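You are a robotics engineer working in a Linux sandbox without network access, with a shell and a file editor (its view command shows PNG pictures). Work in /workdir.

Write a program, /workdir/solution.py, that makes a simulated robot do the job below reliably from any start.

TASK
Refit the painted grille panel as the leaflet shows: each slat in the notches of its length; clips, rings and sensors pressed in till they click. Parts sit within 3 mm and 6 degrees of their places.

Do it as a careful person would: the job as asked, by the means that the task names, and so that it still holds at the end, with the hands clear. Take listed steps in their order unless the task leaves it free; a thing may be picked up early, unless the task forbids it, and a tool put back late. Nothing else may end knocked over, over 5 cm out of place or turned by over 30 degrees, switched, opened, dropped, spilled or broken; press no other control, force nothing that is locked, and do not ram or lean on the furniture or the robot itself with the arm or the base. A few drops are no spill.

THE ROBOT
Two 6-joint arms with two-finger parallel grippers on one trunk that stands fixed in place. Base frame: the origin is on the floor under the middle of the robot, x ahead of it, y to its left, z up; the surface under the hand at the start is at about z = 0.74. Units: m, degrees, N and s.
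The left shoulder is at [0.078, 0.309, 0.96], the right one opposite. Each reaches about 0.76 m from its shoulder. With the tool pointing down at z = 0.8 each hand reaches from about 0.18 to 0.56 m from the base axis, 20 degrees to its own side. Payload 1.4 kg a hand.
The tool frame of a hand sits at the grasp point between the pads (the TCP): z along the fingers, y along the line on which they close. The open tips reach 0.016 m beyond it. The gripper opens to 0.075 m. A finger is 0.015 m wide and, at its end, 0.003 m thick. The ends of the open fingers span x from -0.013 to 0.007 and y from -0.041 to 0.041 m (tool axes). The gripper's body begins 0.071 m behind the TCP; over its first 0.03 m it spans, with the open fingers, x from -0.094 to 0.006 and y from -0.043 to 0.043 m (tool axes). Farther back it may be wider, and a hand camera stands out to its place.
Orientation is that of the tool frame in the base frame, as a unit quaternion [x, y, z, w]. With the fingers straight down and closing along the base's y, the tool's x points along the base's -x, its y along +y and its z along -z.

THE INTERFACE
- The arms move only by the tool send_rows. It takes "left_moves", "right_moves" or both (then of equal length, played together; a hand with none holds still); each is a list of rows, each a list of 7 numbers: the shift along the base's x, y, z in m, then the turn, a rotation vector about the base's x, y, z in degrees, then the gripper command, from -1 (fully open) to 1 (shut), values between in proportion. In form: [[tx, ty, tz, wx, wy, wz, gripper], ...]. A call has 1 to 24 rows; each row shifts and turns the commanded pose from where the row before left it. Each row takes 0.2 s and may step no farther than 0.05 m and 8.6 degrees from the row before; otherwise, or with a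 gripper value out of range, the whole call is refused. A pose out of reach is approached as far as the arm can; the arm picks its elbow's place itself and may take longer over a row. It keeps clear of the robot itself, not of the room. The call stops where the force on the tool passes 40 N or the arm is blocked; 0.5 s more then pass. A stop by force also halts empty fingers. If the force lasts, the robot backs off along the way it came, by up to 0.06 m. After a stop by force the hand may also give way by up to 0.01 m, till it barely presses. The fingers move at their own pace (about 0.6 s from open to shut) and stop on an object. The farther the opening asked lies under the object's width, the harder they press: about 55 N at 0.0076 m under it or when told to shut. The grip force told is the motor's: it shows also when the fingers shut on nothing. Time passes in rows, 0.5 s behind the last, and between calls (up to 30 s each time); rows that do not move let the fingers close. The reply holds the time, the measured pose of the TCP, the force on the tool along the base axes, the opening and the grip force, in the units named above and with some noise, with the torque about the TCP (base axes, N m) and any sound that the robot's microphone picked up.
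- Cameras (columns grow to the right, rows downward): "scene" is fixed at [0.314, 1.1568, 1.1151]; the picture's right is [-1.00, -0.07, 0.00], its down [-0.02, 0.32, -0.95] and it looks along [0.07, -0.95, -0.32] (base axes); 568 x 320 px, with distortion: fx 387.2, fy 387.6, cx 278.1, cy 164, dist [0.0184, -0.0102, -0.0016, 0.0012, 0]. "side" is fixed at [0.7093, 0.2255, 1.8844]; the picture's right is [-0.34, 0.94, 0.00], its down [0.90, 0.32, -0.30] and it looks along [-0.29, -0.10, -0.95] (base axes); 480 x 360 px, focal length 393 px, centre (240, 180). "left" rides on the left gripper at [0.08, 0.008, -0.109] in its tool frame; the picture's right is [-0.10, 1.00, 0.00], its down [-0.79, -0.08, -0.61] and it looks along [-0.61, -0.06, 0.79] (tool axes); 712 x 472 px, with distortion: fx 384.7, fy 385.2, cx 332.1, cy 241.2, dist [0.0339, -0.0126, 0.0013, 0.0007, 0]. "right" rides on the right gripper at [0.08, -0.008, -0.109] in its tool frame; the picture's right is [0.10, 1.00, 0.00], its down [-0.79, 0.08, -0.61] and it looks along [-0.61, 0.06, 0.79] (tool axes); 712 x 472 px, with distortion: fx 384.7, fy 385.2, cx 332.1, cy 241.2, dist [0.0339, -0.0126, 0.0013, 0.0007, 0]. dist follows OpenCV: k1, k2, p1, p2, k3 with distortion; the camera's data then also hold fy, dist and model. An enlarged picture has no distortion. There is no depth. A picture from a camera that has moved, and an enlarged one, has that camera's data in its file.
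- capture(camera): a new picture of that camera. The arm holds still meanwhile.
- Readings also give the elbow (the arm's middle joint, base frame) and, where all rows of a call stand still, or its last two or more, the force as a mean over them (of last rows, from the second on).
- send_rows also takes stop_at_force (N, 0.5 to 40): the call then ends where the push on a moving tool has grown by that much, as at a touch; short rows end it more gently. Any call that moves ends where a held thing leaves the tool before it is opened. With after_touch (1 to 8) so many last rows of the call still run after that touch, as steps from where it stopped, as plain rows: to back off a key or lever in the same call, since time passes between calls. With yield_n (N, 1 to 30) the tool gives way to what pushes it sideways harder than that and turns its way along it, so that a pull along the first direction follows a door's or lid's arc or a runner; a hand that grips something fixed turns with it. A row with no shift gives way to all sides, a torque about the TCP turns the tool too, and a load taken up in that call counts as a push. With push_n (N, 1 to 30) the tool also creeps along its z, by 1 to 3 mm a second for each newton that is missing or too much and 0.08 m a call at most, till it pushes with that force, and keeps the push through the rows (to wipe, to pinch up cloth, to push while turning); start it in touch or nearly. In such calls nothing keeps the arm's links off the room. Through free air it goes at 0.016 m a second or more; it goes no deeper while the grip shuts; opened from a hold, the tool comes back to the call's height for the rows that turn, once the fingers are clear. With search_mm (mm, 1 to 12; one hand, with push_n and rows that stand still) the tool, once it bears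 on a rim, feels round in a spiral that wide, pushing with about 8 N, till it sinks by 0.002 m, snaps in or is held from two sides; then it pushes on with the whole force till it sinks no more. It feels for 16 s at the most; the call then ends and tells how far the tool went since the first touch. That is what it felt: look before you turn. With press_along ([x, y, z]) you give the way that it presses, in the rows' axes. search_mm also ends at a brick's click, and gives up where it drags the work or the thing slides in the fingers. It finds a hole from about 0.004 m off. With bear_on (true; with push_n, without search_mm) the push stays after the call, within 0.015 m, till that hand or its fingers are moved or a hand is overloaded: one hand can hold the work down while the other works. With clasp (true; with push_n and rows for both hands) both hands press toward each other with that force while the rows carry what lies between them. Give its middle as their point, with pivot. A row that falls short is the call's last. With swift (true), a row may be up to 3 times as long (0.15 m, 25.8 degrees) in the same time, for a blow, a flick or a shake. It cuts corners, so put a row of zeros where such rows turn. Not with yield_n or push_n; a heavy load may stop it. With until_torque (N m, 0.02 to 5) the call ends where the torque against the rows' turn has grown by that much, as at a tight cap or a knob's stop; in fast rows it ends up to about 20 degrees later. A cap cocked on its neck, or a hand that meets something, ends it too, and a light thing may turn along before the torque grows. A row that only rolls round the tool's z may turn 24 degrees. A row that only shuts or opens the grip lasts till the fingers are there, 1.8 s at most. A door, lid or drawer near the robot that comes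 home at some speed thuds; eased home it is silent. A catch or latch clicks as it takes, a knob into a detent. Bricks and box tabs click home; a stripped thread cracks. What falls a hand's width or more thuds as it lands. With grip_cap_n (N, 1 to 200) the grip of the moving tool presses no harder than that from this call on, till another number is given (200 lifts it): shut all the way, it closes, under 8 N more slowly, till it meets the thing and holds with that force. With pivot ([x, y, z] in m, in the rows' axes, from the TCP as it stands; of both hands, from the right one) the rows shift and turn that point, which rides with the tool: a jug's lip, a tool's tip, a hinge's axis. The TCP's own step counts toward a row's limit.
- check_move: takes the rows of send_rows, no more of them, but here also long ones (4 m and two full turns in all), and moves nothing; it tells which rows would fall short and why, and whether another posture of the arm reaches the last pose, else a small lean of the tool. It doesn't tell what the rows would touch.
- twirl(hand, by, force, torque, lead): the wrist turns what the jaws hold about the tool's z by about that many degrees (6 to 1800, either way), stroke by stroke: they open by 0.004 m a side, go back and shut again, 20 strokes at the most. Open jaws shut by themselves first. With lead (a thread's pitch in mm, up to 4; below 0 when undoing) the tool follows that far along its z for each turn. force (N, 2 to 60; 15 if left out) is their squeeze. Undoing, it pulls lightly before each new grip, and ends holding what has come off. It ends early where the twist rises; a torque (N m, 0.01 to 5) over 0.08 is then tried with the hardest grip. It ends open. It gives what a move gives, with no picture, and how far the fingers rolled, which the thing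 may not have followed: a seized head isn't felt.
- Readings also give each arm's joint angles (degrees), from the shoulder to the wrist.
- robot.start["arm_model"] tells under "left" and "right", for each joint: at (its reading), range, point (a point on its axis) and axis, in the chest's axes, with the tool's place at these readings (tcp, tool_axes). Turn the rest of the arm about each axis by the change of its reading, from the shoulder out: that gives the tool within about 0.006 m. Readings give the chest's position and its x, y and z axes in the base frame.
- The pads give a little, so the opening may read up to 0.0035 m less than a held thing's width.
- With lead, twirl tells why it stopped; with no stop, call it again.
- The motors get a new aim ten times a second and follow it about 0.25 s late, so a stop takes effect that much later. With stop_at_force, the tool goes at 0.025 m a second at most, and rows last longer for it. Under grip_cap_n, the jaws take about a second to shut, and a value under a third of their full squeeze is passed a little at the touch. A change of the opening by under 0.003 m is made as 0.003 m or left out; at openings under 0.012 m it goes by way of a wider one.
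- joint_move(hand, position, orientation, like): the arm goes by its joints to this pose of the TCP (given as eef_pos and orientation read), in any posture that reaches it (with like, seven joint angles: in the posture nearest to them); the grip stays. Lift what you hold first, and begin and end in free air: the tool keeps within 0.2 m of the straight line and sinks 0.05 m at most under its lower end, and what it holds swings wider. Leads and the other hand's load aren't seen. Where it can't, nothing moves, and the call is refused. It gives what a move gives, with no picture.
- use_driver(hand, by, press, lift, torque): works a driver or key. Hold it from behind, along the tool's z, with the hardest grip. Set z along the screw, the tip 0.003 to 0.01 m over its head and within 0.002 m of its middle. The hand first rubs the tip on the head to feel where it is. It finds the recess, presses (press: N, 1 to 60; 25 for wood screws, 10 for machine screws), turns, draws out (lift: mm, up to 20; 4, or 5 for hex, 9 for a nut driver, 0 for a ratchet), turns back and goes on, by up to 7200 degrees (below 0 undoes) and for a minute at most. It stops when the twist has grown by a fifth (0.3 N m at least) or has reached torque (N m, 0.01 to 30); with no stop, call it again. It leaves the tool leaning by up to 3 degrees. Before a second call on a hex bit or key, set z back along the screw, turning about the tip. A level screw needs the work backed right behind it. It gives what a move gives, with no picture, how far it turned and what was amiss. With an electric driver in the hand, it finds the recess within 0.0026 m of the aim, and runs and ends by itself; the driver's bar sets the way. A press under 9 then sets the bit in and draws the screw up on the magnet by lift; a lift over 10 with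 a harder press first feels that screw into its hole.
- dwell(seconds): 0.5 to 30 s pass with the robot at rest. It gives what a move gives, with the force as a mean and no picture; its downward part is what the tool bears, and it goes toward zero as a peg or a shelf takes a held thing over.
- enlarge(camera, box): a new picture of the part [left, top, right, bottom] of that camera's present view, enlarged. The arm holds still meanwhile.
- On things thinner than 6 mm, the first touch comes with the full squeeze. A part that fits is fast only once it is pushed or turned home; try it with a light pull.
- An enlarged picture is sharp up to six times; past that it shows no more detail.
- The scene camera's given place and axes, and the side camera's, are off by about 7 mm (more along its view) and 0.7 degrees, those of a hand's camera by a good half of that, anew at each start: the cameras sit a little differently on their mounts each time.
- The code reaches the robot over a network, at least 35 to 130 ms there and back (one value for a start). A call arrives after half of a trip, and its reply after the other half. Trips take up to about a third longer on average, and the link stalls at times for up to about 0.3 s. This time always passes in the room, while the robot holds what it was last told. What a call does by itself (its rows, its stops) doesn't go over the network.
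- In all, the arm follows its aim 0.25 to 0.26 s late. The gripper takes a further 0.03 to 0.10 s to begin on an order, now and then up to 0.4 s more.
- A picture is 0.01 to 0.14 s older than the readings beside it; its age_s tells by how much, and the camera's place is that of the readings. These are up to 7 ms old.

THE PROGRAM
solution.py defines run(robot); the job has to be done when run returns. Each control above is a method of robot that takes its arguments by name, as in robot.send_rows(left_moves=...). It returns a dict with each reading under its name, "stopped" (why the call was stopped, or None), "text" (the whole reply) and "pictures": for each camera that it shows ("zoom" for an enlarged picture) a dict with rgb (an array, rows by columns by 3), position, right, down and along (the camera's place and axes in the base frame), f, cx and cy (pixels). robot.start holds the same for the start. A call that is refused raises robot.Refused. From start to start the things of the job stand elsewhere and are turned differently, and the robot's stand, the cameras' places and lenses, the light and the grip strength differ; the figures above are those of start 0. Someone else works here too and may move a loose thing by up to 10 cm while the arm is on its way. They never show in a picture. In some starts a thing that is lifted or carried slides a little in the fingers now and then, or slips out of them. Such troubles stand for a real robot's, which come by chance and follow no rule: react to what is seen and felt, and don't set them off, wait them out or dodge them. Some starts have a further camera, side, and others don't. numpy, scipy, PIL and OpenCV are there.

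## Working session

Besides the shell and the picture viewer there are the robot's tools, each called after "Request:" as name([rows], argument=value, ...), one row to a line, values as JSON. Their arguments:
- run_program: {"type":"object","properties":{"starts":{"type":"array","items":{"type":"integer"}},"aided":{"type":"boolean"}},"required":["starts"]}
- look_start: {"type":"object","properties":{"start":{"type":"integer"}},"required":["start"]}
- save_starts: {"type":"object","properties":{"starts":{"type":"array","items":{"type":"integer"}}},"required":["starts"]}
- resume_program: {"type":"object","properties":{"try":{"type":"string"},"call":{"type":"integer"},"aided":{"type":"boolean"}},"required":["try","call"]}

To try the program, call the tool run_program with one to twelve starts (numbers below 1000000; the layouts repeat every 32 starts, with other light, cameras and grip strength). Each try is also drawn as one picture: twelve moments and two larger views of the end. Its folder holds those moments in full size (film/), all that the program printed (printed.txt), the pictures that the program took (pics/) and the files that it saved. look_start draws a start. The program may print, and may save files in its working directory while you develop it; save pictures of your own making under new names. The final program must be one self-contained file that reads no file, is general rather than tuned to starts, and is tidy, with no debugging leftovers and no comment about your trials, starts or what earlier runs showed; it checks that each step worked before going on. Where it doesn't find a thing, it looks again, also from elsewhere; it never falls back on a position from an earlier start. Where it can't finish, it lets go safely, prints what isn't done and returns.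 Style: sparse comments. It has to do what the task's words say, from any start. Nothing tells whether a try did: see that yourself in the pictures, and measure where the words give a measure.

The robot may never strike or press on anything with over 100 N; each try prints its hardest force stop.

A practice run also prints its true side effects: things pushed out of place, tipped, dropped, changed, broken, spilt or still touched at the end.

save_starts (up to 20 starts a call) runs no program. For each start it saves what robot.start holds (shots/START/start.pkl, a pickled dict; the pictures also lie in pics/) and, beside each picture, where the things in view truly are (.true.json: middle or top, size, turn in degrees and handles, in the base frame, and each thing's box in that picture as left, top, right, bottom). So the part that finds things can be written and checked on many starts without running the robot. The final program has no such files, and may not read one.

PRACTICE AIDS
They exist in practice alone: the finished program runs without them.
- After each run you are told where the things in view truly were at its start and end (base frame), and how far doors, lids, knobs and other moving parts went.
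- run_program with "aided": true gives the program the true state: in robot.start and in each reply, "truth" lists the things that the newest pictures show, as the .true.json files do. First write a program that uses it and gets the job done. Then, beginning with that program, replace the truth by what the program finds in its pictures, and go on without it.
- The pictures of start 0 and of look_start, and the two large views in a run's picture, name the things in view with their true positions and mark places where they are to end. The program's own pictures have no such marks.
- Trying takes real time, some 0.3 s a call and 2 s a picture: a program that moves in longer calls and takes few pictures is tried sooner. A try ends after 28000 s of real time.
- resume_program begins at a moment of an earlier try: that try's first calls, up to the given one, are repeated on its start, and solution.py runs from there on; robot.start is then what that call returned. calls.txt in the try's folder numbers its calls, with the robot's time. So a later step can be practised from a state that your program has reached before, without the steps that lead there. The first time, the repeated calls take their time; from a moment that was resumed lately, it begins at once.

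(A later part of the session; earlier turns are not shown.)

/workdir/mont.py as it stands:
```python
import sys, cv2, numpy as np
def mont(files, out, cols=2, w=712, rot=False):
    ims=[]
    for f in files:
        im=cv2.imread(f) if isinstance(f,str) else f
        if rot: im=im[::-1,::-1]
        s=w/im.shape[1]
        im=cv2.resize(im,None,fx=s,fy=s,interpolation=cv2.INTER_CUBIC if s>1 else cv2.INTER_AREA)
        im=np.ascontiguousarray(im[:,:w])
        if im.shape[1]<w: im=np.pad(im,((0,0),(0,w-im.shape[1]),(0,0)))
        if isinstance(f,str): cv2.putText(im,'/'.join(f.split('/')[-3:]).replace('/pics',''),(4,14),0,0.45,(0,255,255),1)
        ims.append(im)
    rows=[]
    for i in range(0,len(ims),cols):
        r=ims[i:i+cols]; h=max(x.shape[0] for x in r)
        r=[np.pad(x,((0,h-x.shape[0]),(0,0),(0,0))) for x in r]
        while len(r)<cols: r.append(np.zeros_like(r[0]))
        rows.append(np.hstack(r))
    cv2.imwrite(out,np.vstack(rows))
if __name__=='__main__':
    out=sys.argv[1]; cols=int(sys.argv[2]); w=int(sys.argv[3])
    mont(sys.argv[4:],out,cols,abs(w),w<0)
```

```bash
cd /workdir; cat $(ls -d runs/* | tail -1)/printed.txt | cut -c1-600 | head -52
```

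```text
t 0.8 n 1 step [0 0 0] pos [ 299.  -149.3  968.6] err [-0.1  0.   0. ] rot [0. 0. 0.] F [0.8, 0.6, -0.1] [] 0.57
t 2.6 n 6 step [ 120.  120. -120.] pos [418.9 -29.9 848.7] err [-0.2 -0.6  0.1] rot [ 0.23 -0.11  0.12] F [-4.0, -2.5, 0.1] [] 1.31
t 3.4 n 1 step [0 0 0] pos [419.3 -29.6 848.7] err [ 0.2 -0.3  0.1] rot [ 0.23 -0.11  0.12] F [-2.0, -1.5, -0.3] [] 0.57
t 5.0 n 5 step [0 0 0] pos [419.3 -29.6 848.7] err [ 0.2 -0.3  0.1] rot [ 0.23 -0.11  0.12] F [-2.0, -0.4, 0.8] [] 1.09
t 5.7 n 1 step [1. 0. 0.] pos [419.7 -29.4 848.5] err [-0.4 -0.1 -0.1] rot [0.23 0.   0.  ] F [-2.5, -2.0, -0.5] [] 0.57
t 6.5 n 1 step [1. 0. 0.] pos [421.1 -28.8 849.1] err [0.  0.5 0.5] rot [ 0.23 -0.11  0.  ] F [-3.1, -2.3, -0.5] [] 0.8
t 7.3 n 1 step [1. 0. 0.] pos [422.  -28.8 848.7] err [-0.1  0.5  0.1] rot [0.11 0.   0.  ] F [-4.7, -2.7, 0.6] [] 0.52
t 8.1 n 1 step [1. 0. 0.] pos [422.5 -28.8 849. ] err [-0.6  0.5  0.4] rot [ 0.23 -0.11  0.  ] F [-2.3, -1.1, 0.3] [] 0.5
t 8.8 n 1 step [1. 0. 0.] pos [424.3 -28.5 849.6] err [0.2 0.8 1. ] rot [ 0.23 -0.11 -0.11] F [-2.8, -1.8, 0.3] [] 0.52
t 9.6 n 1 step [1. 0. 0.] pos [424.7 -28.5 849.3] err [-0.4  0.8  0.7] rot [ 0.23 -0.11 -0.11] F [-2.5, -1.2, -0.4] [] 0.54
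t 10.4 n 1 step [-1.  0.  0.] pos [424.8 -28.5 848.6] err [0.7 0.8 0. ] rot [ 0.23 -0.11 -0.11] F [0.5, 0.3, 0.4] [] 0.59
t 11.2 n 1 step [-1.  0.  0.] pos [422.7 -29.1 848.1] err [-0.4  0.2 -0.5] rot [-0.    0.23 -0.11] F [2.6, 1.7, 0.3] [] 0.59
t 12.0 n 1 step [-1.  0.  0.] pos [421.7 -28.7 848.4] err [-0.4  0.6 -0.2] rot [-0.    0.23  0.  ] F [5.0, 3.6, -0.1] [] 0.92
t 12.8 n 1 step [-1.  0.  0.] pos [420.9 -29.  848. ] err [-0.2  0.3 -0.6] rot [-0.    0.23  0.  ] F [2.1, 0.5, 0.3] [] 0.65
t 13.6 n 1 step [-1.  0.  0.] pos [420.1 -29.2 847.9] err [ 0.   0.1 -0.7] rot [-0.    0.23  0.  ] F [2.4, 2.0, -1.2] [] 0.59
t 14.3 n 1 step [-1.  0.  0.] pos [418.9 -29.  848.5] err [-0.2  0.3 -0.1] rot [-0.    0.23  0.  ] F [4.5, 3.2, -0.9] [] 0.55
t 15.1 n 1 step [-1.  0.  0.] pos [417.5 -29.6 848.1] err [-0.6 -0.3 -0.5] rot [-0.12  0.34 -0.  ] F [2.9, 1.9, 0.6] [] 0.6
t 15.9 n 1 step [-1.  0.  0.] pos [416.7 -29.  848.7] err [-0.4  0.3  0.1] rot [-0.    0.23  0.  ] F [5.3, 4.0, 0.1] [] 0.53
t 16.7 n 1 step [0. 1. 0.] pos [416.8 -28.9 848.8] err [-0.3 -0.6  0.2] rot [-0.    0.11 -0.  ] F [-1.3, -1.1, -0.4] [] 0.45
t 17.5 n 1 step [0. 1. 0.] pos [417.2 -27.4 849.5] err [ 0.1 -0.1  0.9] rot [0.11 0.11 0.  ] F [-4.1, -4.1, -0.6] [] 0.78
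t 18.2 n 1 step [0. 1. 0.] pos [417.6 -27.1 849.7] err [ 0.5 -0.8  1.1] rot [0.23 0.   0.12] F [-1.9, -1.3, -0.5] [] 0.5
t 19.0 n 1 step [0. 1. 0.] pos [417.7 -25.4 849.6] err [ 0.6 -0.1  1. ] rot [0.11 0.   0.11] F [-3.1, -2.6, 0.2] [] 0.54
t 19.8 n 1 step [0. 1. 0.] pos [417.2 -24.8 849.6] err [ 0.1 -0.5  1. ] rot [ 0.23 -0.11  0.12] F [-2.5, 0.2, 0.0] [] 0.6
t 20.6 n 1 step [0. 1. 0.] pos [417.8 -23.8 849. ] err [ 0.7 -0.5  0.4] rot [0.23 0.   0.12] F [-2.5, -1.7, -0.4] [] 0.59
t 21.4 n 1 step [ 0. -1.  0.] pos [417.1 -24.8 848.8] err [ 0.  -0.5  0.2] rot [0.11 0.11 0.11] F [4.9, 2.7, -1.1] [] 0.61
t 22.2 n 1 step [ 0. -1.  0.] pos [416.7 -26.  847.6] err [-0.4 -0.7 -1. ] rot [-0.    0.23  0.11] F [3.4, 1.9, 0.5] [] 0.57
t 22.9 n 1 step [ 0. -1.  0.] pos [416.8 -27.1 847.5] err [-0.3 -0.8 -1.1] rot [-0.12  0.34 -0.  ] F [3.2, 3.0, -0.2] [] 0.87
t 23.7 n 1 step [ 0. -1.  0.] pos [416.7 -27.1 847.4] err [-0.4  0.2 -1.2] rot [-0.12  0.34 -0.11] F [2.2, 1.8, 0.4] [] 0.55
t 24.5 n 1 step [ 0. -1.  0.] pos [416.5 -27.8 847.5] err [-0.6  0.5 -1.1] rot [-0.12  0.34 -0.11] F [2.3, 1.0, 0.2] [] 0.55
t 25.3 n 1 step [ 0. -1.  0.] pos [416.7 -28.8 847.8] err [-0.4  0.5 -0.8] rot [-0.12  0.34 -0.11] F [2.0, 0.8, -0.4] [] 0.52
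t 26.1 n 1 step [ 0. -1.  0.] pos [416.5 -30.4 847.8] err [-0.6 -0.1 -0.8] rot [-0.12  0.34 -0.11] F [2.6, 2.1, 0.3] [] 0.49
t 26.9 n 1 step [ 0. -1.  0.] pos [416.5 -31.1 848.2] err [-0.6  0.2 -0.4] rot [-0.12  0.34 -0.11] F [2.3, 1.6, 0.7] [] 0.48
t 27.6 n 1 step [0. 0. 1.] pos [416.4 -31.1 848.3] err [-0.7  0.2 -1.3] rot [-0.12  0.34 -0.11] F [0.0, -0.1, -1.5] [] 0.52
t 28.4 n 1 step [0. 0. 1.] pos [416.5 -30.9 849. ] err [-0.6  0.4 -1.6] rot [-0.    0.23 -0.11] F [-0.3, 0.5, 0.0] [] 0.77
t 29.2 n 1 step [0. 0. 1.] pos [416.5 -30.6 851.3] err [-0.6  0.7 -0.3] rot [ 0.    0.11 -0.11] F [-4.3, -1.8, -0.3] [] 0.57
t 30.0 n 1 step [0. 0. 1.] pos [417.2 -30.6 852.7] err [0.1 0.7 0.1] rot [ 0.11  0.   -0.11] F [-0.7, -1.3, 0.0] [] 0.57
t 30.8 n 1 step [0. 0. 1.] pos [417.1 -31.  853. ] err [ 0.   0.3 -0.6] rot [ 0.11  0.11 -0.11] F [-0.4, 0.0, -1.1] [] 0.58
t 31.5 n 1 step [0. 0. 1.] pos [416.7 -31.3 853.6] err [-0.4 -0.  -1. ] rot [ 0.    0.11 -0.11] F [-0.5, 0.1, -0.3] [] 0.59
t 32.3 n 1 step [ 0.  0. -1.] pos [416.5 -30.9 853.2] err [-0.6  0.4 -0.4] rot [ 0.    0.11 -0.11] F [1.9, 1.0, 0.6] [] 0.52
t 33.2 n 1 step [ 0.  0. -1.] pos [417.4 -31.  853.7] err [0.3 0.3 1.1] rot [ 0.11  0.   -0.11] F [3.8, 2.9, -0.1] [] 0.57
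t 34.0 n 1 step [ 0.  0. -1.] pos [417.2 -30.9 852.2] err [0.1 0.4 0.6] rot [ 0.11  0.11 -0.11] F [-1.4, -1.4, -0.4] [] 0.87
t 34.8 n 1 step [ 0.  0. -1.] pos [416.6 -30.8 851. ] err [-0.5  0.5  0.4] rot [ 0.    0.11 -0.11] F [1.7, 1.5, 0.1] [] 0.59
t 35.5 n 1 step [ 0.  0. -1.] pos [416.7 -30.8 850.6] err [-0.4  0.5  1. ] rot [-0.    0.23 -0.11] F [-1.8, -1.6, 0.3] [] 0.59
t 36.5 n 1 step [ 0.  0. -1.] pos [416.4 -31.  848.7] err [-0.7  0.3  0.1] rot [-0.    0.23 -0.11] F [-3.9, -3.4, -0.8] [] 0.58
t 37.3 n 1 step [ 0.  0. -1.] pos [416.8 -31.2 848.5] err [-0.3  0.1  0.9] rot [ 0.11  0.11 -0.11] F [3.8, 3.3, 1.2] [] 0.54
t 38.1 n 1 step [ 0.  0. -1.] pos [416.8 -30.9 847.6] err [-0.3  0.4  1. ] rot [ 0.11  0.11 -0.11] F [-0.2, -0.1, -0.1] [] 0.48
taken ['stopped', 'text', 'taken', 'pictures']
{'stopped': None, 'text': 'right hand would fall short: row 1, 2 (row 1: joint 4 at its end (1 is at the shoulder); short by 0.254 m and 0.0 degrees; no clear posture reaches the last pose from here)', 'right hand would fall short': 'row 1, 2 (row 1: joint 4 at its end (1 is at the shoulder); short by 0.254 m and 0.0 degrees; no clear posture reaches the last pose from here)', 'pictures': {}}
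time: 39.9
left_eef_pos: [0.2805, 0.4387, 0.9691]
left_orientation: [-0.002, 1.0, 0.005, 0.001]
left_contact_force: [-0.1, 0.7, 0.9]
```

```bash
cd /workdir; cat > devlib.py <<'E'
import numpy as np, pickle, time
from scipy.spatial.transform import Rotation as Rot
BASE={'left':np.array([0.06,0.3]),'right':np.array([0.06,-0.3])}
def tool(yaw,tilt=0.0,side=0.0):
    """yaw: heading of the camera's view (tool -x); tilt>0: fingers point ahead, camera low"""
    D=np.diag([-1.0,1,-1])
    return (Rot.from_euler('z',yaw,degrees=True)*Rot.from_euler('y',-tilt,degrees=True)*Rot.from_euler('x',side,degrees=True)).as_matrix()@D
class Kin:
    def __init__(s,m,chest):
        k=[0,1,3,4,5,6]
        s.at=np.radians(np.array(m['at'])[k]); s.lim=np.radians(np.array(m['range'])[k])
        s.pt=np.array(m['point'])[k]+chest; s.ax=np.array(m['axis'])[k]; s.ax/=np.linalg.norm(s.ax,axis=1)[:,None]
        s.tcp=np.array(m['tcp'])+chest; s.R=Rot.from_matrix(np.array(m['tool_axes']).T).as_matrix()
    def fk(s,q,full=False):
        R=np.eye(3); t=np.zeros(3); P=[];A=[]
        for i in range(6):
            P.append(R@s.pt[i]+t); A.append(R@s.ax[i])
            Q=Rot.from_rotvec(s.ax[i]*(q[i]-s.at[i])).as_matrix()
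            t=t+R@(s.pt[i]-Q@s.pt[i]); R=R@Q
        p=R@s.tcp+t
        if full: return p,R@s.R,np.array(P),np.array(A)
        return p,R@s.R
    def ik(s,p,R,q=None):
        q=s.at.copy() if q is None else q.copy()
        for it in range(80):
            pp,RR,P,A=s.fk(q,True)
            e=np.r_[p-pp,0.2*Rot.from_matrix(R@RR.T).as_rotvec()]
            if np.linalg.norm(e)<1e-4: return q
            J=np.vstack([np.cross(A,pp-P).T,0.2*A.T])
            d=np.linalg.solve(J.T@J+1e-4*np.eye(6),J.T@e); d*=min(1,0.4/np.abs(d).max())
            q=np.clip(q+d,s.lim[:,0]+0.03,s.lim[:,1]-0.03); q[2]=max(q[2],np.radians(20))
        return None
class Arm:
    def __init__(s,robot,name,log):
        s.robot=robot; s.name=name; s.log=log; s.take(robot.start); s.cp=s.p.copy(); s.cR=s.R.copy(); s.g=-1.0
        s.kin=Kin(robot.start['arm_model'][name],np.array(robot.start['chest position']))
    def take(s,r):
        s.r=r; n=s.name
        s.p=np.array(r[n+'_eef_pos']); s.R=Rot.from_quat(r[n+'_orientation']).as_matrix(); s.q=np.radians(np.array(r[n+'_joint angles'])[[0,1,3,4,5,6]])
        s.F=np.array(r[n+'_contact_force']); s.w=r[n+'_gripper_width']
    def move(s,p=None,R=None,g=None,step=0.04,**k):
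        p=s.cp if p is None else np.array(p,float); R=s.cR if R is None else R
        if g is not None: s.g=g
        d=p-s.cp; w=Rot.from_matrix(R@s.cR.T).as_rotvec(degrees=True)
        n=int(max(1,np.ceil(np.linalg.norm(d)/step),np.ceil(np.linalg.norm(w)/8)))
        rows=[list(map(float,np.r_[d/n,w/n,s.g]))]*n
        for i in range(0,n,24):
            r=s.robot.send_rows(**{s.name+'_moves':rows[i:i+24]},**k); s.take(r)
            if r['stopped']: break
        s.cp=p.copy(); s.cR=R.copy()
        if r['stopped'] or k:
            print('stopped',r['stopped']); s.cp=s.p.copy(); s.cR=s.R.copy()
        return r
    def pic(s,cam=None,box=None,tag=''):
        cam=cam or s.name
        r=s.robot.capture(camera=cam) if box is None else s.robot.enlarge(camera=cam,box=[float(b) for b in box])
        P=dict(r['pictures'][cam if box is None else 'zoom'])
        P.update(cam=cam,arm=s.name,q=s.q.copy(),p=s.p.copy(),R=s.R.copy(),w=s.w,F=s.F.copy(),tag=tag,truth=r.get('truth'),cp=s.cp.copy(),cR=s.cR.copy(),T=np.array(s.r[s.name+'_torque']))
        s.log.append(P); return P
def save(log,robot):
    pickle.dump((log,{k:v for k,v in robot.start.items()}),open('log.pkl','wb'))
E
cat > solution.py <<'E'
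import sys; sys.path.insert(0,'/workdir')
from devlib import *
def run(robot):
    log=[]; A={n:Arm(robot,n,log) for n in ('left','right')}
    rng=np.random.default_rng(int(robot.start['right_eef_pos'][0]*1e4))
    A['left'].move([0.25,0.55,1.0],tool(40)); A['right'].move([0.25,-0.45,1.0],tool(-30))
    S=robot.start['pictures']['side']
    def box(c,h):
        v=np.array(c)-S['position']; z=v@S['along']; u=S['cx']+S['f']*(v@S['right'])/z; w=S['cy']+S['f']*(v@S['down'])/z; r=S['f']*h/z
        return [max(0,u-r),max(0,w-r*0.75),min(479,u+r),min(359,w+r*0.75)]
    t=time.time()
    A['left'].pic('side'); A['left'].pic('side',box([0.48,0.16,0.76],0.33))
    print('2 pics',time.time()-t)
    for n,sg in (('left',1),('right',-1)):
        a=A[n]; cnt=0
        while cnt<22:
            tgt=np.array([rng.uniform(0.42,0.55),rng.uniform(0.05,0.4) if sg>0 else rng.uniform(-0.05,0.15),0.77])
            az=np.degrees(np.arctan2(*(tgt[:2]-BASE[n])[::-1]))
            R=tool(az+rng.uniform(-100,100),rng.uniform(-25,25),rng.uniform(-12,12))
            view=R@np.array([-0.42,0,0.907]); cam=tgt-view*rng.uniform(0.22,0.40)
            p=cam-R@np.array([0.08,0,-0.109])
            if p[2]<0.85 or p[0]>0.53 or p[0]<0.25: continue
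            q=a.q.copy(); ok=True
            w=Rot.from_matrix(R@a.cR.T).as_rotvec()
            for f in np.linspace(0,1,6)[1:]:
                q=a.kin.ik(a.cp+(p-a.cp)*f,Rot.from_rotvec(w*f).as_matrix()@a.cR,q)
                if q is None: ok=False; break
            if not ok: continue
            r=a.move(p,R); cnt+=1
            pp,RR=a.kin.fk(a.q)
            print(n,np.round(np.degrees(a.q),1),'err',np.round((a.p-p)*1000,1),np.round(Rot.from_matrix(a.R@R.T).as_rotvec(degrees=True),1),'fk',np.round((pp-a.p)*1000,1),a.F)
            a.pic(tag='cal')
        a.move([0.3,0.3*sg,1.0],tool(0)); a.move([0.25,0.5*sg,1.0],tool(30*sg))
    save(log,robot)
E
```

```text
(no output)
```

Request:
run_program(starts=[0,1,7], aided=true)

```text
start 0: the program ran to its end; ended at 126 s after 96 calls; force stops 0; side effects: none; picture: runs/006_start0/film.png
truly, at the start (base frame, m): shortest slat middle [0.324, 0.035, 0.751], turned -92.0 degrees; short slat middle [0.247, 0.34, 0.751], turned -87.0 degrees; long slat middle [0.273, 0.088, 0.751], turned -82.0 degrees; longest slat middle [0.329, 0.337, 0.751], turned -95.0 degrees; side trim middle [0.305, 0.647, 0.748], turned -94.0 degrees; fog light middle [0.526, 0.501, 0.757], turned 80.0 degrees; side trim middle [0.367, -0.111, 0.748], turned -84.0 degrees; fog light middle [0.533, -0.104, 0.757], turned 120.0 degrees; fog light ring middle [0.369, 0.512, 0.747], turned 160.0 degrees; fog light ring middle [0.558, -0.294, 0.747], turned -130.0 degrees; parking sensor middle [0.444, 0.494, 0.753], turned 25.0 degrees; parking sensor middle [0.601, 0.463, 0.753], turned 101.0 degrees; push clip middle [0.443, -0.295, 0.749], turned 96.0 degrees; push clip middle [0.607, 0.116, 0.749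], turned 87.0 degrees; push clip middle [0.379, -0.156, 0.749], turned -11.0 degrees; push clip middle [0.341, -0.211, 0.749], turned 81.0 degrees
truly, at the end (base frame, m): shortest slat middle [0.324, 0.035, 0.751], turned -92.0 degrees; short slat middle [0.247, 0.34, 0.751], turned -87.0 degrees; long slat middle [0.273, 0.088, 0.751], turned -82.0 degrees; longest slat middle [0.329, 0.337, 0.751], turned -95.0 degrees; side trim middle [0.305, 0.647, 0.748], turned -94.0 degrees; fog light middle [0.526, 0.501, 0.757], turned 80.0 degrees; side trim middle [0.367, -0.111, 0.748], turned -84.0 degrees; fog light middle [0.533, -0.104, 0.757], turned 120.0 degrees; fog light ring middle [0.369, 0.512, 0.747], turned 160.0 degrees; fog light ring middle [0.558, -0.294, 0.747], turned -130.0 degrees; parking sensor middle [0.444, 0.494, 0.753], turned 25.0 degrees; parking sensor middle [0.601, 0.463, 0.753], turned 101.0 degrees; push clip middle [0.443, -0.295, 0.749], turned 96.0 degrees; push clip middle [0.607, 0.116, 0.749], turned 87.0 degrees; push clip middle [0.379, -0.156, 0.749], turned -11.0 degrees; push clip middle [0.341, -0.211, 0.749], turned 81.0 degrees
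ight [28.9 48.7 61.4 56.2 86.9 22. ] err [ 1.1  0.1 -1. ] [ 0.1  0.  -0.2] fk [ 0.5 -0.1 -0.1] [-4.2 -2.8 -0.5]
right [42.8 58.6 41.4 76.4 95.6 33.3] err [ 1.   0.1 -0.7] [0.3 0.2 0.3] fk [ 0.8 -0.1  0.2] [3.4 3.  0.8]
right [40.6 52.1 41.8 81.8 96.  61.5] err [ 0.8 -0.3 -1.7] [-0.1  0.1  0.2] fk [0.3 0.2 0.2] [ 3.7  2.6 -0.2]
right [ 29.7  53.3  42.2  80.7  72.1 -76.3] err [ 1.2  0.4 -0.9] [-0.2  0.1 -0. ] fk [ 0.   0.  -0.1] [-5.5 -3.3 -1.4]
right [26.5 43.4 58.  75.4 81.3 86.9] err [ 2.1 -0.3 -1.2] [0.3 0.2 0.1] fk [ 0.4 -0.4 -0.3] [3.6 2.1 0.9]
right [33.6 64.8 28.2 77.4 70.  87.7] err [ 1.2 -0.8 -0.7] [-0.1 -0.2  0.1] fk [0.3 0.1 0.1] [-2.9 -1.6 -0.8]
right [31.  56.2 46.3 78.8 87.2 74.9] err [ 1.6 -1.4 -0.1] [ 0.1  0.1 -0.3] fk [ 0.1  0.3 -0.3] [-4.3 -2.3 -1. ]
right [31.7 26.6 87.9 47.5 94.  -5.3] err [ 1.7 -1.3 -1.1] [-0.1 -0.  -0.2] fk [-0.1 -0.2 -0.3] [3.1 2.4 0.4]
right [44.2 49.1 57.6 50.3 90.2 16.3] err [ 2.6 -1.6  0.4] [-0.1 -0.1 -0.3] fk [ 0.  -0.6 -0.3] [-4.5 -4.1 -1.2]
right [ 53.4  32.   73.2  68.9 113.  103.9] err [ 1.3 -0.7 -1.7] [0.1 0.  0.3] fk [0.3 0.2 0.5] [2.7 3.8 0.7]
right [ 46.7  38.3  81.3  45.2 103.2  55.7] err [ 1.7 -1.  -0.3] [ 0.2  0.1 -0.3] fk [ 0.3 -0.3  0. ] [-3.  -2.8  0. ]
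right [24.6 43.6 68.8 65.  69.4 75.9] err [ 1.8 -1.  -1.7] [ 0.1 -0.3  0.2] fk [ 0.1  0.2 -0.1] [-2.7 -0.5  0.3]
right [ 36.3  37.8  64.8  61.   76.5 -17.8] err [ 0.7 -1.4 -2. ] [-0.1  0.4 -0.3] fk [-0.2  0.3 -0.2] [5.4 2.5 1. ]
right [ 56.8  58.3  35.3  82.8 111.   99.8] err [-0.5 -1.7 -0.8] [ 0.1  0.1 -0.1] fk [ 0.1  0.3 -0.1] [-1.5 -2.  -0.4]
right [ 27.1  43.7  51.2  76.5  71.1 -35.5] err [ 0.7 -1.1 -1.4] [-0.  -0.3 -0.3] fk [ 0.   0.2 -0.3] [-5.3 -2.7 -1.6]
right [39.2 49.6 44.  83.5 88.5 59.4] err [ 1.1 -0.5 -2.1] [ 0.4  0.1 -0. ] fk [0.5 0.2 0.5] [1.5 0.6 1.3]
right [ 34.9  31.1  82.4  50.5  78.4 -39.9] err [ 0.7  0.2 -2.1] [-0.4  0.3 -0.4] fk [ 0.3 -0.4 -0.5] [ 1.6  1.8 -0.5]
right [ 50.   10.9  97.1  52.7 105.5  42.1] err [ 1.7  0.  -3.4] [ 0.2 -0.2  0.2] fk [ 0.3  0.2 -0.1] [1.8 2.  0.1]
right [27.1 52.2 49.2 78.6 71.5 71.9] err [ 1.4 -0.6 -1.1] [-0.1 -0.2  0.3] fk [ 0.4  0.1 -0.1] [-4.9 -3.1 -1.6]
right [ 39.   39.8  73.6  54.5 105.6  69.3] err [ 1.2 -0.  -2. ] [ 0.3  0.2 -0.3] fk [-0.1  0.1  0.1] [1.8 2.3 1.3]
right [ 53.2  60.   32.7  83.8 105.  -82.1] err [ 2.2 -0.  -1.3] [ 0.2  0.  -0.4] fk [ 0.   0.4 -0.2] [3.1 4.4 0. ]
right [ 28.7  27.6  72.6  63.2  76.9 -41.8] err [ 2.3  0.7 -1.2] [-0.1  0.1  0.1] fk [ 0.   0.6 -0.1] [2.9 2.4 1.3]

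start 1: the program ran to its end; ended at 125 s after 96 calls; force stops 0; side effects: none; picture: runs/006_start1/film.png
truly, at the start (base frame, m): shortest slat middle [0.357, -0.069, 0.751], turned -94.0 degrees; short slat middle [0.313, 0.195, 0.751], turned -90.0 degrees; long slat middle [0.314, -0.07, 0.751], turned -86.0 degrees; longest slat middle [0.381, 0.199, 0.751], turned 80.0 degrees; side trim middle [0.454, 0.422, 0.748], turned 161.0 degrees; fog light middle [0.691, 0.403, 0.757], turned 78.0 degrees; side trim middle [0.463, -0.209, 0.748], turned -80.0 degrees; fog light middle [0.646, -0.118, 0.757], turned 179.0 degrees; fog light ring middle [0.533, 0.587, 0.747], turned 144.0 degrees; fog light ring middle [0.443, -0.417, 0.747], turned 172.0 degrees; parking sensor middle [0.621, 0.483, 0.753], turned -68.0 degrees; parking sensor middle [0.389, 0.496, 0.753], turned 68.0 degrees; push clip middle [0.398, -0.12, 0.749], turned -114.0 degrees; push clip middle [0.643, -0.171, 0.749], turned -174.0 degrees; push clip middle [0.557, -0.361, 0.749], turned -149.0 degrees; push clip middle [0.345, -0.258, 0.749], turned -147.0 degrees
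truly, at the end (base frame, m): shortest slat middle [0.357, -0.069, 0.751], turned -94.0 degrees; short slat middle [0.313, 0.195, 0.751], turned -90.0 degrees; long slat middle [0.314, -0.07, 0.751], turned -86.0 degrees; longest slat middle [0.381, 0.199, 0.751], turned 80.0 degrees; side trim middle [0.454, 0.422, 0.748], turned 161.0 degrees; fog light middle [0.691, 0.403, 0.757], turned 78.0 degrees; side trim middle [0.463, -0.209, 0.748], turned -80.0 degrees; fog light middle [0.646, -0.118, 0.757], turned 179.0 degrees; fog light ring middle [0.533, 0.587, 0.747], turned 144.0 degrees; fog light ring middle [0.443, -0.417, 0.747], turned 172.0 degrees; parking sensor middle [0.621, 0.483, 0.753], turned -68.0 degrees; parking sensor middle [0.389, 0.496, 0.753], turned 68.0 degrees; push clip middle [0.398, -0.12, 0.749], turned -114.0 degrees; push clip middle [0.643, -0.171, 0.749], turned -174.0 degrees; push clip middle [0.557, -0.361, 0.749], turned -149.0 degrees; push clip middle [0.345, -0.258, 0.749], turned -147.0 degrees
6  1.8  0.2] [ 0.1 -0.  -0.1] fk [0.2 0.1 0.3] [4.3 3.5 1.2]
right [ 47.8  41.2  74.1  47.2 100.3  26.8] err [-0.4 -0.2 -0.8] [-0.1  0.2  0.3] fk [-0.3  0.5  0.4] [ 2.5  2.7 -0.7]
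right [ 54.7  56.7  49.6  57.7 107.1  37.6] err [-1.2  1.6  0.5] [ 0.1 -0.2  0.3] fk [0.6 0.1 0.7] [-4.  -4.8 -1. ]
right [32.3 25.4 67.4 80.4 83.  65.3] err [-0.9  0.5  1. ] [-0.   0.   0.1] fk [0.3 0.  0.3] [ 2.2  1.1 -0.7]
right [ 56.2  36.5  63.4  68.  101.1  51.8] err [-1.6  0.5 -0.6] [ 0.3  0.5 -0.4] fk [0.1 0.5 0.7] [-1.  -3.2 -0.8]
right [ 24.5  44.6  43.5  84.3  71.3 -39.5] err [-2.1  0.5 -0.6] [-0.1  0.  -0.2] fk [ 0.2  0.3 -0.2] [-6.  -1.9 -2.5]
right [ 52.3  53.9  52.3  69.5 112.7  90. ] err [-0.9  0.4 -1.5] [ 0.1 -0.   0.4] fk [ 0.1 -0.1  0.1] [-3.5 -5.  -0.1]
right [ 44.   60.2  30.6  81.8  94.5 -79.9] err [-2.4 -0.4 -1.3] [ 0.  -0.1 -0. ] fk [-0.   0.1  0.9] [ 3.9  3.5 -0.6]
right [ 54.1  61.4  33.1  75.8 110.   42. ] err [-0.5  1.5 -2.3] [0.2 0.2 0.1] fk [ 0.2 -0.1  0.6] [1.  1.4 1. ]
right [ 18.6  34.9  78.4  61.6  64.1 -97.7] err [-0.  -0.5 -0.8] [ 0.1  0.2 -0.1] fk [ 0.1  0.3 -0. ] [-3.1 -0.6 -0.9]
right [ 56.9  58.2  44.7  79.8 115.1 -64.3] err [-0.2  0.9 -0.4] [0.3 0.2 0.3] fk [ 0.3 -0.4  0.4] [-2.9 -2.8 -0.7]
right [ 35.3  59.5  44.1  74.4  68.4 -96.7] err [-1.2 -0.7  0.2] [-0.3 -0.1 -0.3] fk [ 0.3 -0.5  0.1] [-3.5 -2.3 -0.8]
right [36.6 46.3 59.8 54.3 77.7 -9.3] err [ 0.6 -1.2 -1.1] [0.2 0.1 0.3] fk [-0.2  0.5  0.5] [2.8 1.8 1. ]
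right [ 40.7  33.1  78.   53.2  80.9 -12.2] err [ 0.2  0.4 -1.5] [ 0.2  0.  -0.2] fk [0.3 0.1 0.6] [ 3.6  2.4 -0.2]
right [ 30.6  36.6  70.2  51.   82.5 -40.2] err [-0.6 -2.4 -0.6] [-0.1  0.  -0.1] fk [-0.  -0.2  0.1] [4.  1.4 0.1]
right [ 44.2  15.5  91.5  60.1 103.6  15.7] err [ 0.4 -1.2 -1.2] [ 0.  -0.1  0.1] fk [-0.2  0.1  0.1] [-1.5 -2.1 -1. ]
right [ 56.6  33.6  65.7  62.6 103.2  15.6] err [ 0.9 -1.8  1.5] [ 0.2  0.1 -0.1] fk [-0.3  0.1  0. ] [-2.2 -4.1 -2.3]
right [ 44.9  59.1  40.6  78.2 110.  -68.9] err [-0.1  0.7  0.6] [ 0.1  0.1 -0.2] fk [ 0.  -0.2  0.2] [-4.4 -5.2  0. ]
right [ 60.3  24.7  77.1  70.6 111.6  46.1] err [0.9 1.2 0.5] [-0.   0.1  0.4] fk [-0.1  0.3  0.6] [ 0.4  0.3 -0.5]
right [ 22.   17.3  86.9  63.9  77.8 -82.9] err [0.1 0.1 0.3] [-0.3  0.  -0.1] fk [-0.4  0.2 -0.1] [-3.2 -0.5  0. ]
right [ 39.2  72.5  19.   75.1 107.6  82.6] err [ 1.7 -1.1  1.3] [-0.  -0.3  0.2] fk [-0.2  0.6  0.3] [ 1.3  1.2 -0.8]
right [43.5 66.8 23.1 69.1 99.3 30.9] err [ 2.4 -0.6  1.6] [-0.1 -0.2  0.1] fk [0.3 0.6 0.5] [1.1 2.8 0.1]

start 7: the program ran to its end; ended at 122 s after 96 calls; force stops 0; side effects: none; picture: runs/006_start7/film.png
truly, at the start (base frame, m): shortest slat middle [0.347, -0.038, 0.751], turned -90.0 degrees; short slat middle [0.347, 0.247, 0.751], turned -83.0 degrees; long slat middle [0.309, -0.026, 0.751], turned -95.0 degrees; longest slat middle [0.406, 0.229, 0.751], turned -92.0 degrees; side trim middle [0.347, 0.466, 0.748], turned 165.0 degrees; fog light middle [0.498, 0.536, 0.757], turned -85.0 degrees; side trim middle [0.384, -0.238, 0.748], turned 173.0 degrees; fog light middle [0.67, -0.026, 0.757], turned 94.0 degrees; fog light ring middle [0.664, 0.199, 0.747], turned -87.0 degrees; fog light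 ring middle [0.493, -0.387, 0.747], turned 164.0 degrees; parking sensor middle [0.636, 0.562, 0.753], turned -128.0 degrees; parking sensor middle [0.654, 0.314, 0.753], turned 33.0 degrees; push clip middle [0.607, -0.244, 0.749], turned 176.0 degrees; push clip middle [0.663, -0.084, 0.749], turned -140.0 degrees; push clip middle [0.579, -0.147, 0.75], turned -50.0 degrees; push clip middle [0.5, -0.23, 0.749], turned 134.0 degrees
truly, at the end (base frame, m): shortest slat middle [0.347, -0.038, 0.751], turned -90.0 degrees; short slat middle [0.347, 0.247, 0.751], turned -83.0 degrees; long slat middle [0.309, -0.026, 0.751], turned -95.0 degrees; longest slat middle [0.406, 0.229, 0.751], turned -92.0 degrees; side trim middle [0.347, 0.466, 0.748], turned 165.0 degrees; fog light middle [0.498, 0.536, 0.757], turned -85.0 degrees; side trim middle [0.384, -0.238, 0.748], turned 173.0 degrees; fog light middle [0.67, -0.026, 0.757], turned 94.0 degrees; fog light ring middle [0.664, 0.199, 0.747], turned -87.0 degrees; fog light ring middle [0.493, -0.387, 0.747], turned 164.0 degrees; parking sensor middle [0.636, 0.562, 0.753], turned -128.0 degrees; parking sensor middle [0.654, 0.314, 0.753], turned 33.0 degrees; push clip middle [0.607, -0.244, 0.749], turned 176.0 degrees; push clip middle [0.663, -0.084, 0.749], turned -140.0 degrees; push clip middle [0.579, -0.147, 0.75], turned -50.0 degrees; push clip middle [0.5, -0.23, 0.749], turned 134.0 degrees
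 err [-2.1  0.5 -1. ] [-0.1 -0.3 -0.5] fk [ 0.  -0.3 -0. ] [-0.6  0.4  0.7]
right [47.4 25.5 89.2 48.7 97.2 25.4] err [-0.9  1.2 -0.9] [-0.2  0.2  0.3] fk [ 0.3 -0.5  0.1] [0.9 0.7 0.9]
right [ 23.   45.6  55.6  70.9  79.7 -26.1] err [ 0.6 -1.6 -0. ] [-0.2 -0.3 -0.1] fk [-0.  -0.4 -0.4] [-5.2 -3.  -1.6]
right [ 35.2  28.2  73.1  65.3  86.  -69.9] err [-0.6 -1.3 -1.7] [ 0.3  0.2 -0.2] fk [0.1 0.1 0.4] [3.9 2.9 0.8]
right [31.1 36.3 77.5 54.2 88.7 10.4] err [-0.4 -1.  -0.7] [ 0.1 -0.   0.3] fk [-0.  -0.2  0.2] [1.6 1.9 0.6]
right [51.2 41.2 61.6 57.3 92.4 36.7] err [ 1.   1.4 -0.2] [0.2 0.1 0.4] fk [ 0.2 -0.5  0.4] [0.2 0.9 0.4]
right [ 39.4  39.4  72.2  47.2  95.5 -11.5] err [-1.7 -2.3 -1.2] [0.1 0.2 0. ] fk [-0.1  0.1 -0.5] [ 3.6  2.4 -0.4]
right [ 16.7  15.   90.   57.8  77.4 -34.5] err [ 0.2  0.  -1.7] [-0.2 -0.1 -0.2] fk [0.  0.3 0. ] [-0.6  0.9 -0.2]
right [ 45.2  61.2  40.8  61.7  73.7 -59.4] err [-0.9  1.1  0.5] [ 0.2 -0.2 -0.2] fk [-0.1 -0.1 -0.6] [-4.9 -4.5 -1.1]
right [ 27.4  43.4  58.4  74.6  79.6 -67.3] err [-0.2 -0.7 -1.6] [0.  0.  0.1] fk [-0.3  0.  -0.4] [3.8 3.6 0. ]
right [ 38.2  40.7  50.2  76.7  82.1 -69.6] err [-2.   0.9  0.7] [0.2 0.1 0. ] fk [ 0.2 -0.3 -0.1] [ 4.7  3.9 -0.1]
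right [48.5 47.2 50.6 75.  96.6 29.2] err [ 0.6  0.2 -0.1] [0.2 0.  0.2] fk [ 0.1 -0.5 -0.6] [-3.5 -3.6 -1.9]
right [ 41.8  58.   41.9  75.4 100.6  34. ] err [ 0.  -1.6 -1.1] [-0.2  0.2  0.2] fk [-0.1 -0.3  0.2] [-5.1 -3.8 -0.8]
right [ 30.2  55.9  34.6  76.7  69.6 -55.6] err [-0.7 -1.2 -0.8] [-0.1 -0.2 -0. ] fk [ 0.2 -0.2 -0.4] [-1.  -0.3 -0.7]
right [ 35.4  39.   62.3  57.1  81.3 -32.4] err [-0.6  0.2 -1.4] [ 0.2 -0.3  0.2] fk [-0.  -0.   0.1] [4.5 2.8 2.2]
right [ 50.7  39.5  74.   63.2 111.4  89.8] err [-0.9 -1.4  0.2] [-0.2  0.1  0.3] fk [-0.2  0.1 -0.1] [-3.7 -4.5  0.6]
right [ 15.   30.1  63.6  75.9  76.9 -40. ] err [-1.  -2.2 -0.1] [-0.1 -0.3 -0.2] fk [0.1 0.3 0.5] [ 0.4  0.2 -0.6]
right [ 44.6  -1.8 111.7  47.6  96.5  23. ] err [-2.7 -2.7 -0.1] [-0.1 -0.1  0.3] fk [-0.6 -0.  -0.3] [1.8 0.8 0.4]
right [ 49.7  22.5  89.6  44.5 100.9  38.8] err [-3.  -2.7 -1.8] [-0.   0.1  0.5] fk [ 0.3 -0.4 -0.1] [-2.1 -3.5 -0.3]
right [ 37.5  44.2  69.6  49.9  75.1 -46. ] err [ 0.1 -2.6 -0.1] [ 0.3 -0.3  0.1] fk [-0.1  0.2 -0.5] [-4.3 -3.1 -0.8]
right [44.2 43.5 61.7 57.4 86.7 10.7] err [-0.1 -1.5 -0.6] [ 0.1 -0.3  0.3] fk [ 0.4 -0.1 -0.1] [ 1.2  0.6 -0.4]
right [ 40.4  27.8  85.   53.6 102.3  15.3] err [-0.3  1.1 -1.8] [-0.1  0.2  0.2] fk [-0.4  0.  -0.3] [ 1.   0.5 -0.1]
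```

```bash
cd /workdir; ls runs
```

```text
002_start0
004_start0
005_start0
006_start0
006_start1
006_start7
```

```bash
cd /workdir; head -3 runs/006_start0/printed.txt
P=runs/006_start0/pics; ls $P | grep png | tr '\n' ' ' | cut -c1-400; python3 mont.py tmp/a.png 3 560 $(ls $P/*_zoom.png $P/*_left.png $P/*_right.png | grep -v 000_ | awk 'NR%5==1')
```

```text
2 pics 0.916964054107666
left [ 2.8 26.5 85.7 69.6 68.5 58.7] err [-1.6  1.  -0.2] [ 0.1  0.1 -0.1] fk [ 0.2  0.3 -0. ] [-4.  -0.2 -0.5]
left [18.1 32.5 68.3 82.2 92.8 -4.3] err [-0.4  0.7 -1. ] [-0.1  0.1  0.2] fk [-0.1 -0.2 -0.3] [ 3.5 -1.5  0.7]
000_left.png 000_right.png 000_scene.png 000_side.png 003_side.png 004_zoom.png 007_left.png 009_left.png 011_left.png 014_left.png 016_left.png 018_left.png 021_left.png 023_left.png 025_left.png 028_left.png 030_left.png 033_left.png 035_left.png 037_left.png 040_left.png 042_left.png 044_left.png 047_left.png 049_left.png 051_left.png 054_left.png 056_left.png 061_right.png 064_right.png 066_ri
```

View /workdir/tmp/a.png

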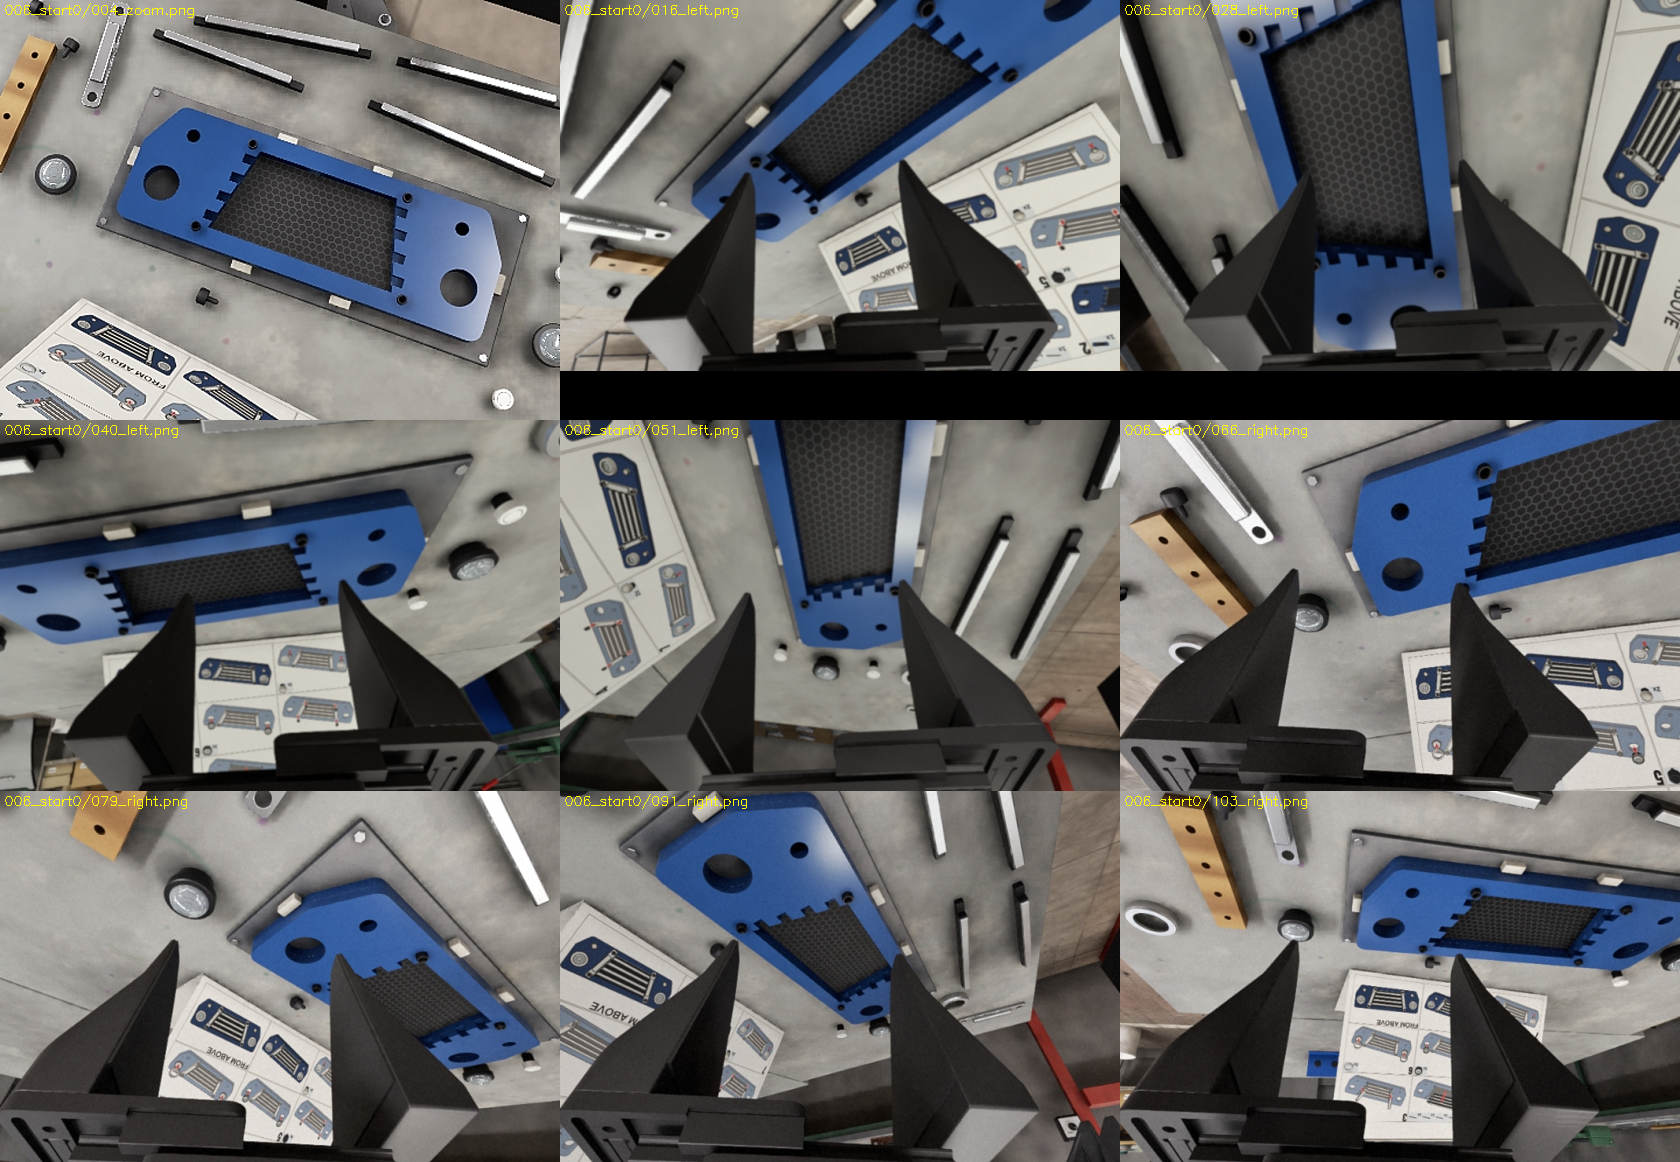

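```bash
cd /workdir; cat > vis0.py <<'E'
import numpy as np, cv2, json
class Cam:
    def __init__(s,P):
        s.R=np.array([P['right'],P['down'],P['along']],float); u,_,vt=np.linalg.svd(s.R); s.R=u@vt
        s.t=np.array(P['position'],float); s.f=np.array([P['f'],P.get('fy',P['f'])]); s.c=np.array([P['cx'],P['cy']])-0.5
        s.d=np.array(P.get('dist',np.zeros(5)),float); s.rgb=P.get('rgb')
    def px(s,Xc):
        x=Xc[...,0]/Xc[...,2]; y=Xc[...,1]/Xc[...,2]; k1,k2,p1,p2,k3=s.d; r=x*x+y*y; r=np.minimum(r,2.0)
        g=1+r*(k1+r*(k2+r*k3))
        return np.stack([x*g+2*p1*x*y+p2*(r+2*x*x),y*g+p1*(r+2*y*y)+2*p2*x*y],-1)*s.f+s.c
    def proj(s,X): return s.px((np.asarray(X)-s.t)@s.R.T)
def load(f):
    P=json.load(open(f.replace('.png','.json'))); P['rgb']=cv2.imread(f)[:,:,::-1].copy(); return Cam(P)
def ortho(c,x0,x1,y0,y1,z,res):
    xs=np.arange(x1,x0,-res); ys=np.arange(y1,y0,-res)
    X,Y=np.meshgrid(xs,ys,indexing='ij'); uv=c.proj(np.stack([X,Y,np.full_like(X,z)],-1)).astype(np.float32)
    return cv2.remap(c.rgb,uv[...,0],uv[...,1],cv2.INTER_CUBIC)
E
python3 - <<'E'
from vis0 import *
c=load('runs/002_start0/pics/003_zoom.png')
im=ortho(c,0.37,0.61,-0.11,0.47,0.768,0.0004)[:,:,::-1].copy()
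for y in np.arange(-0.10,0.47,0.05):
    u=int((0.47-y)/0.0004); cv2.line(im,(u,0),(u,12),(0,255,255),1); cv2.putText(im,f'{y:.2f}',(u+2,12),0,0.4,(0,255,255))
cv2.imwrite('tmp/a.png',im); print(im.shape)
E
```

```text
(600, 1450, 3)
```

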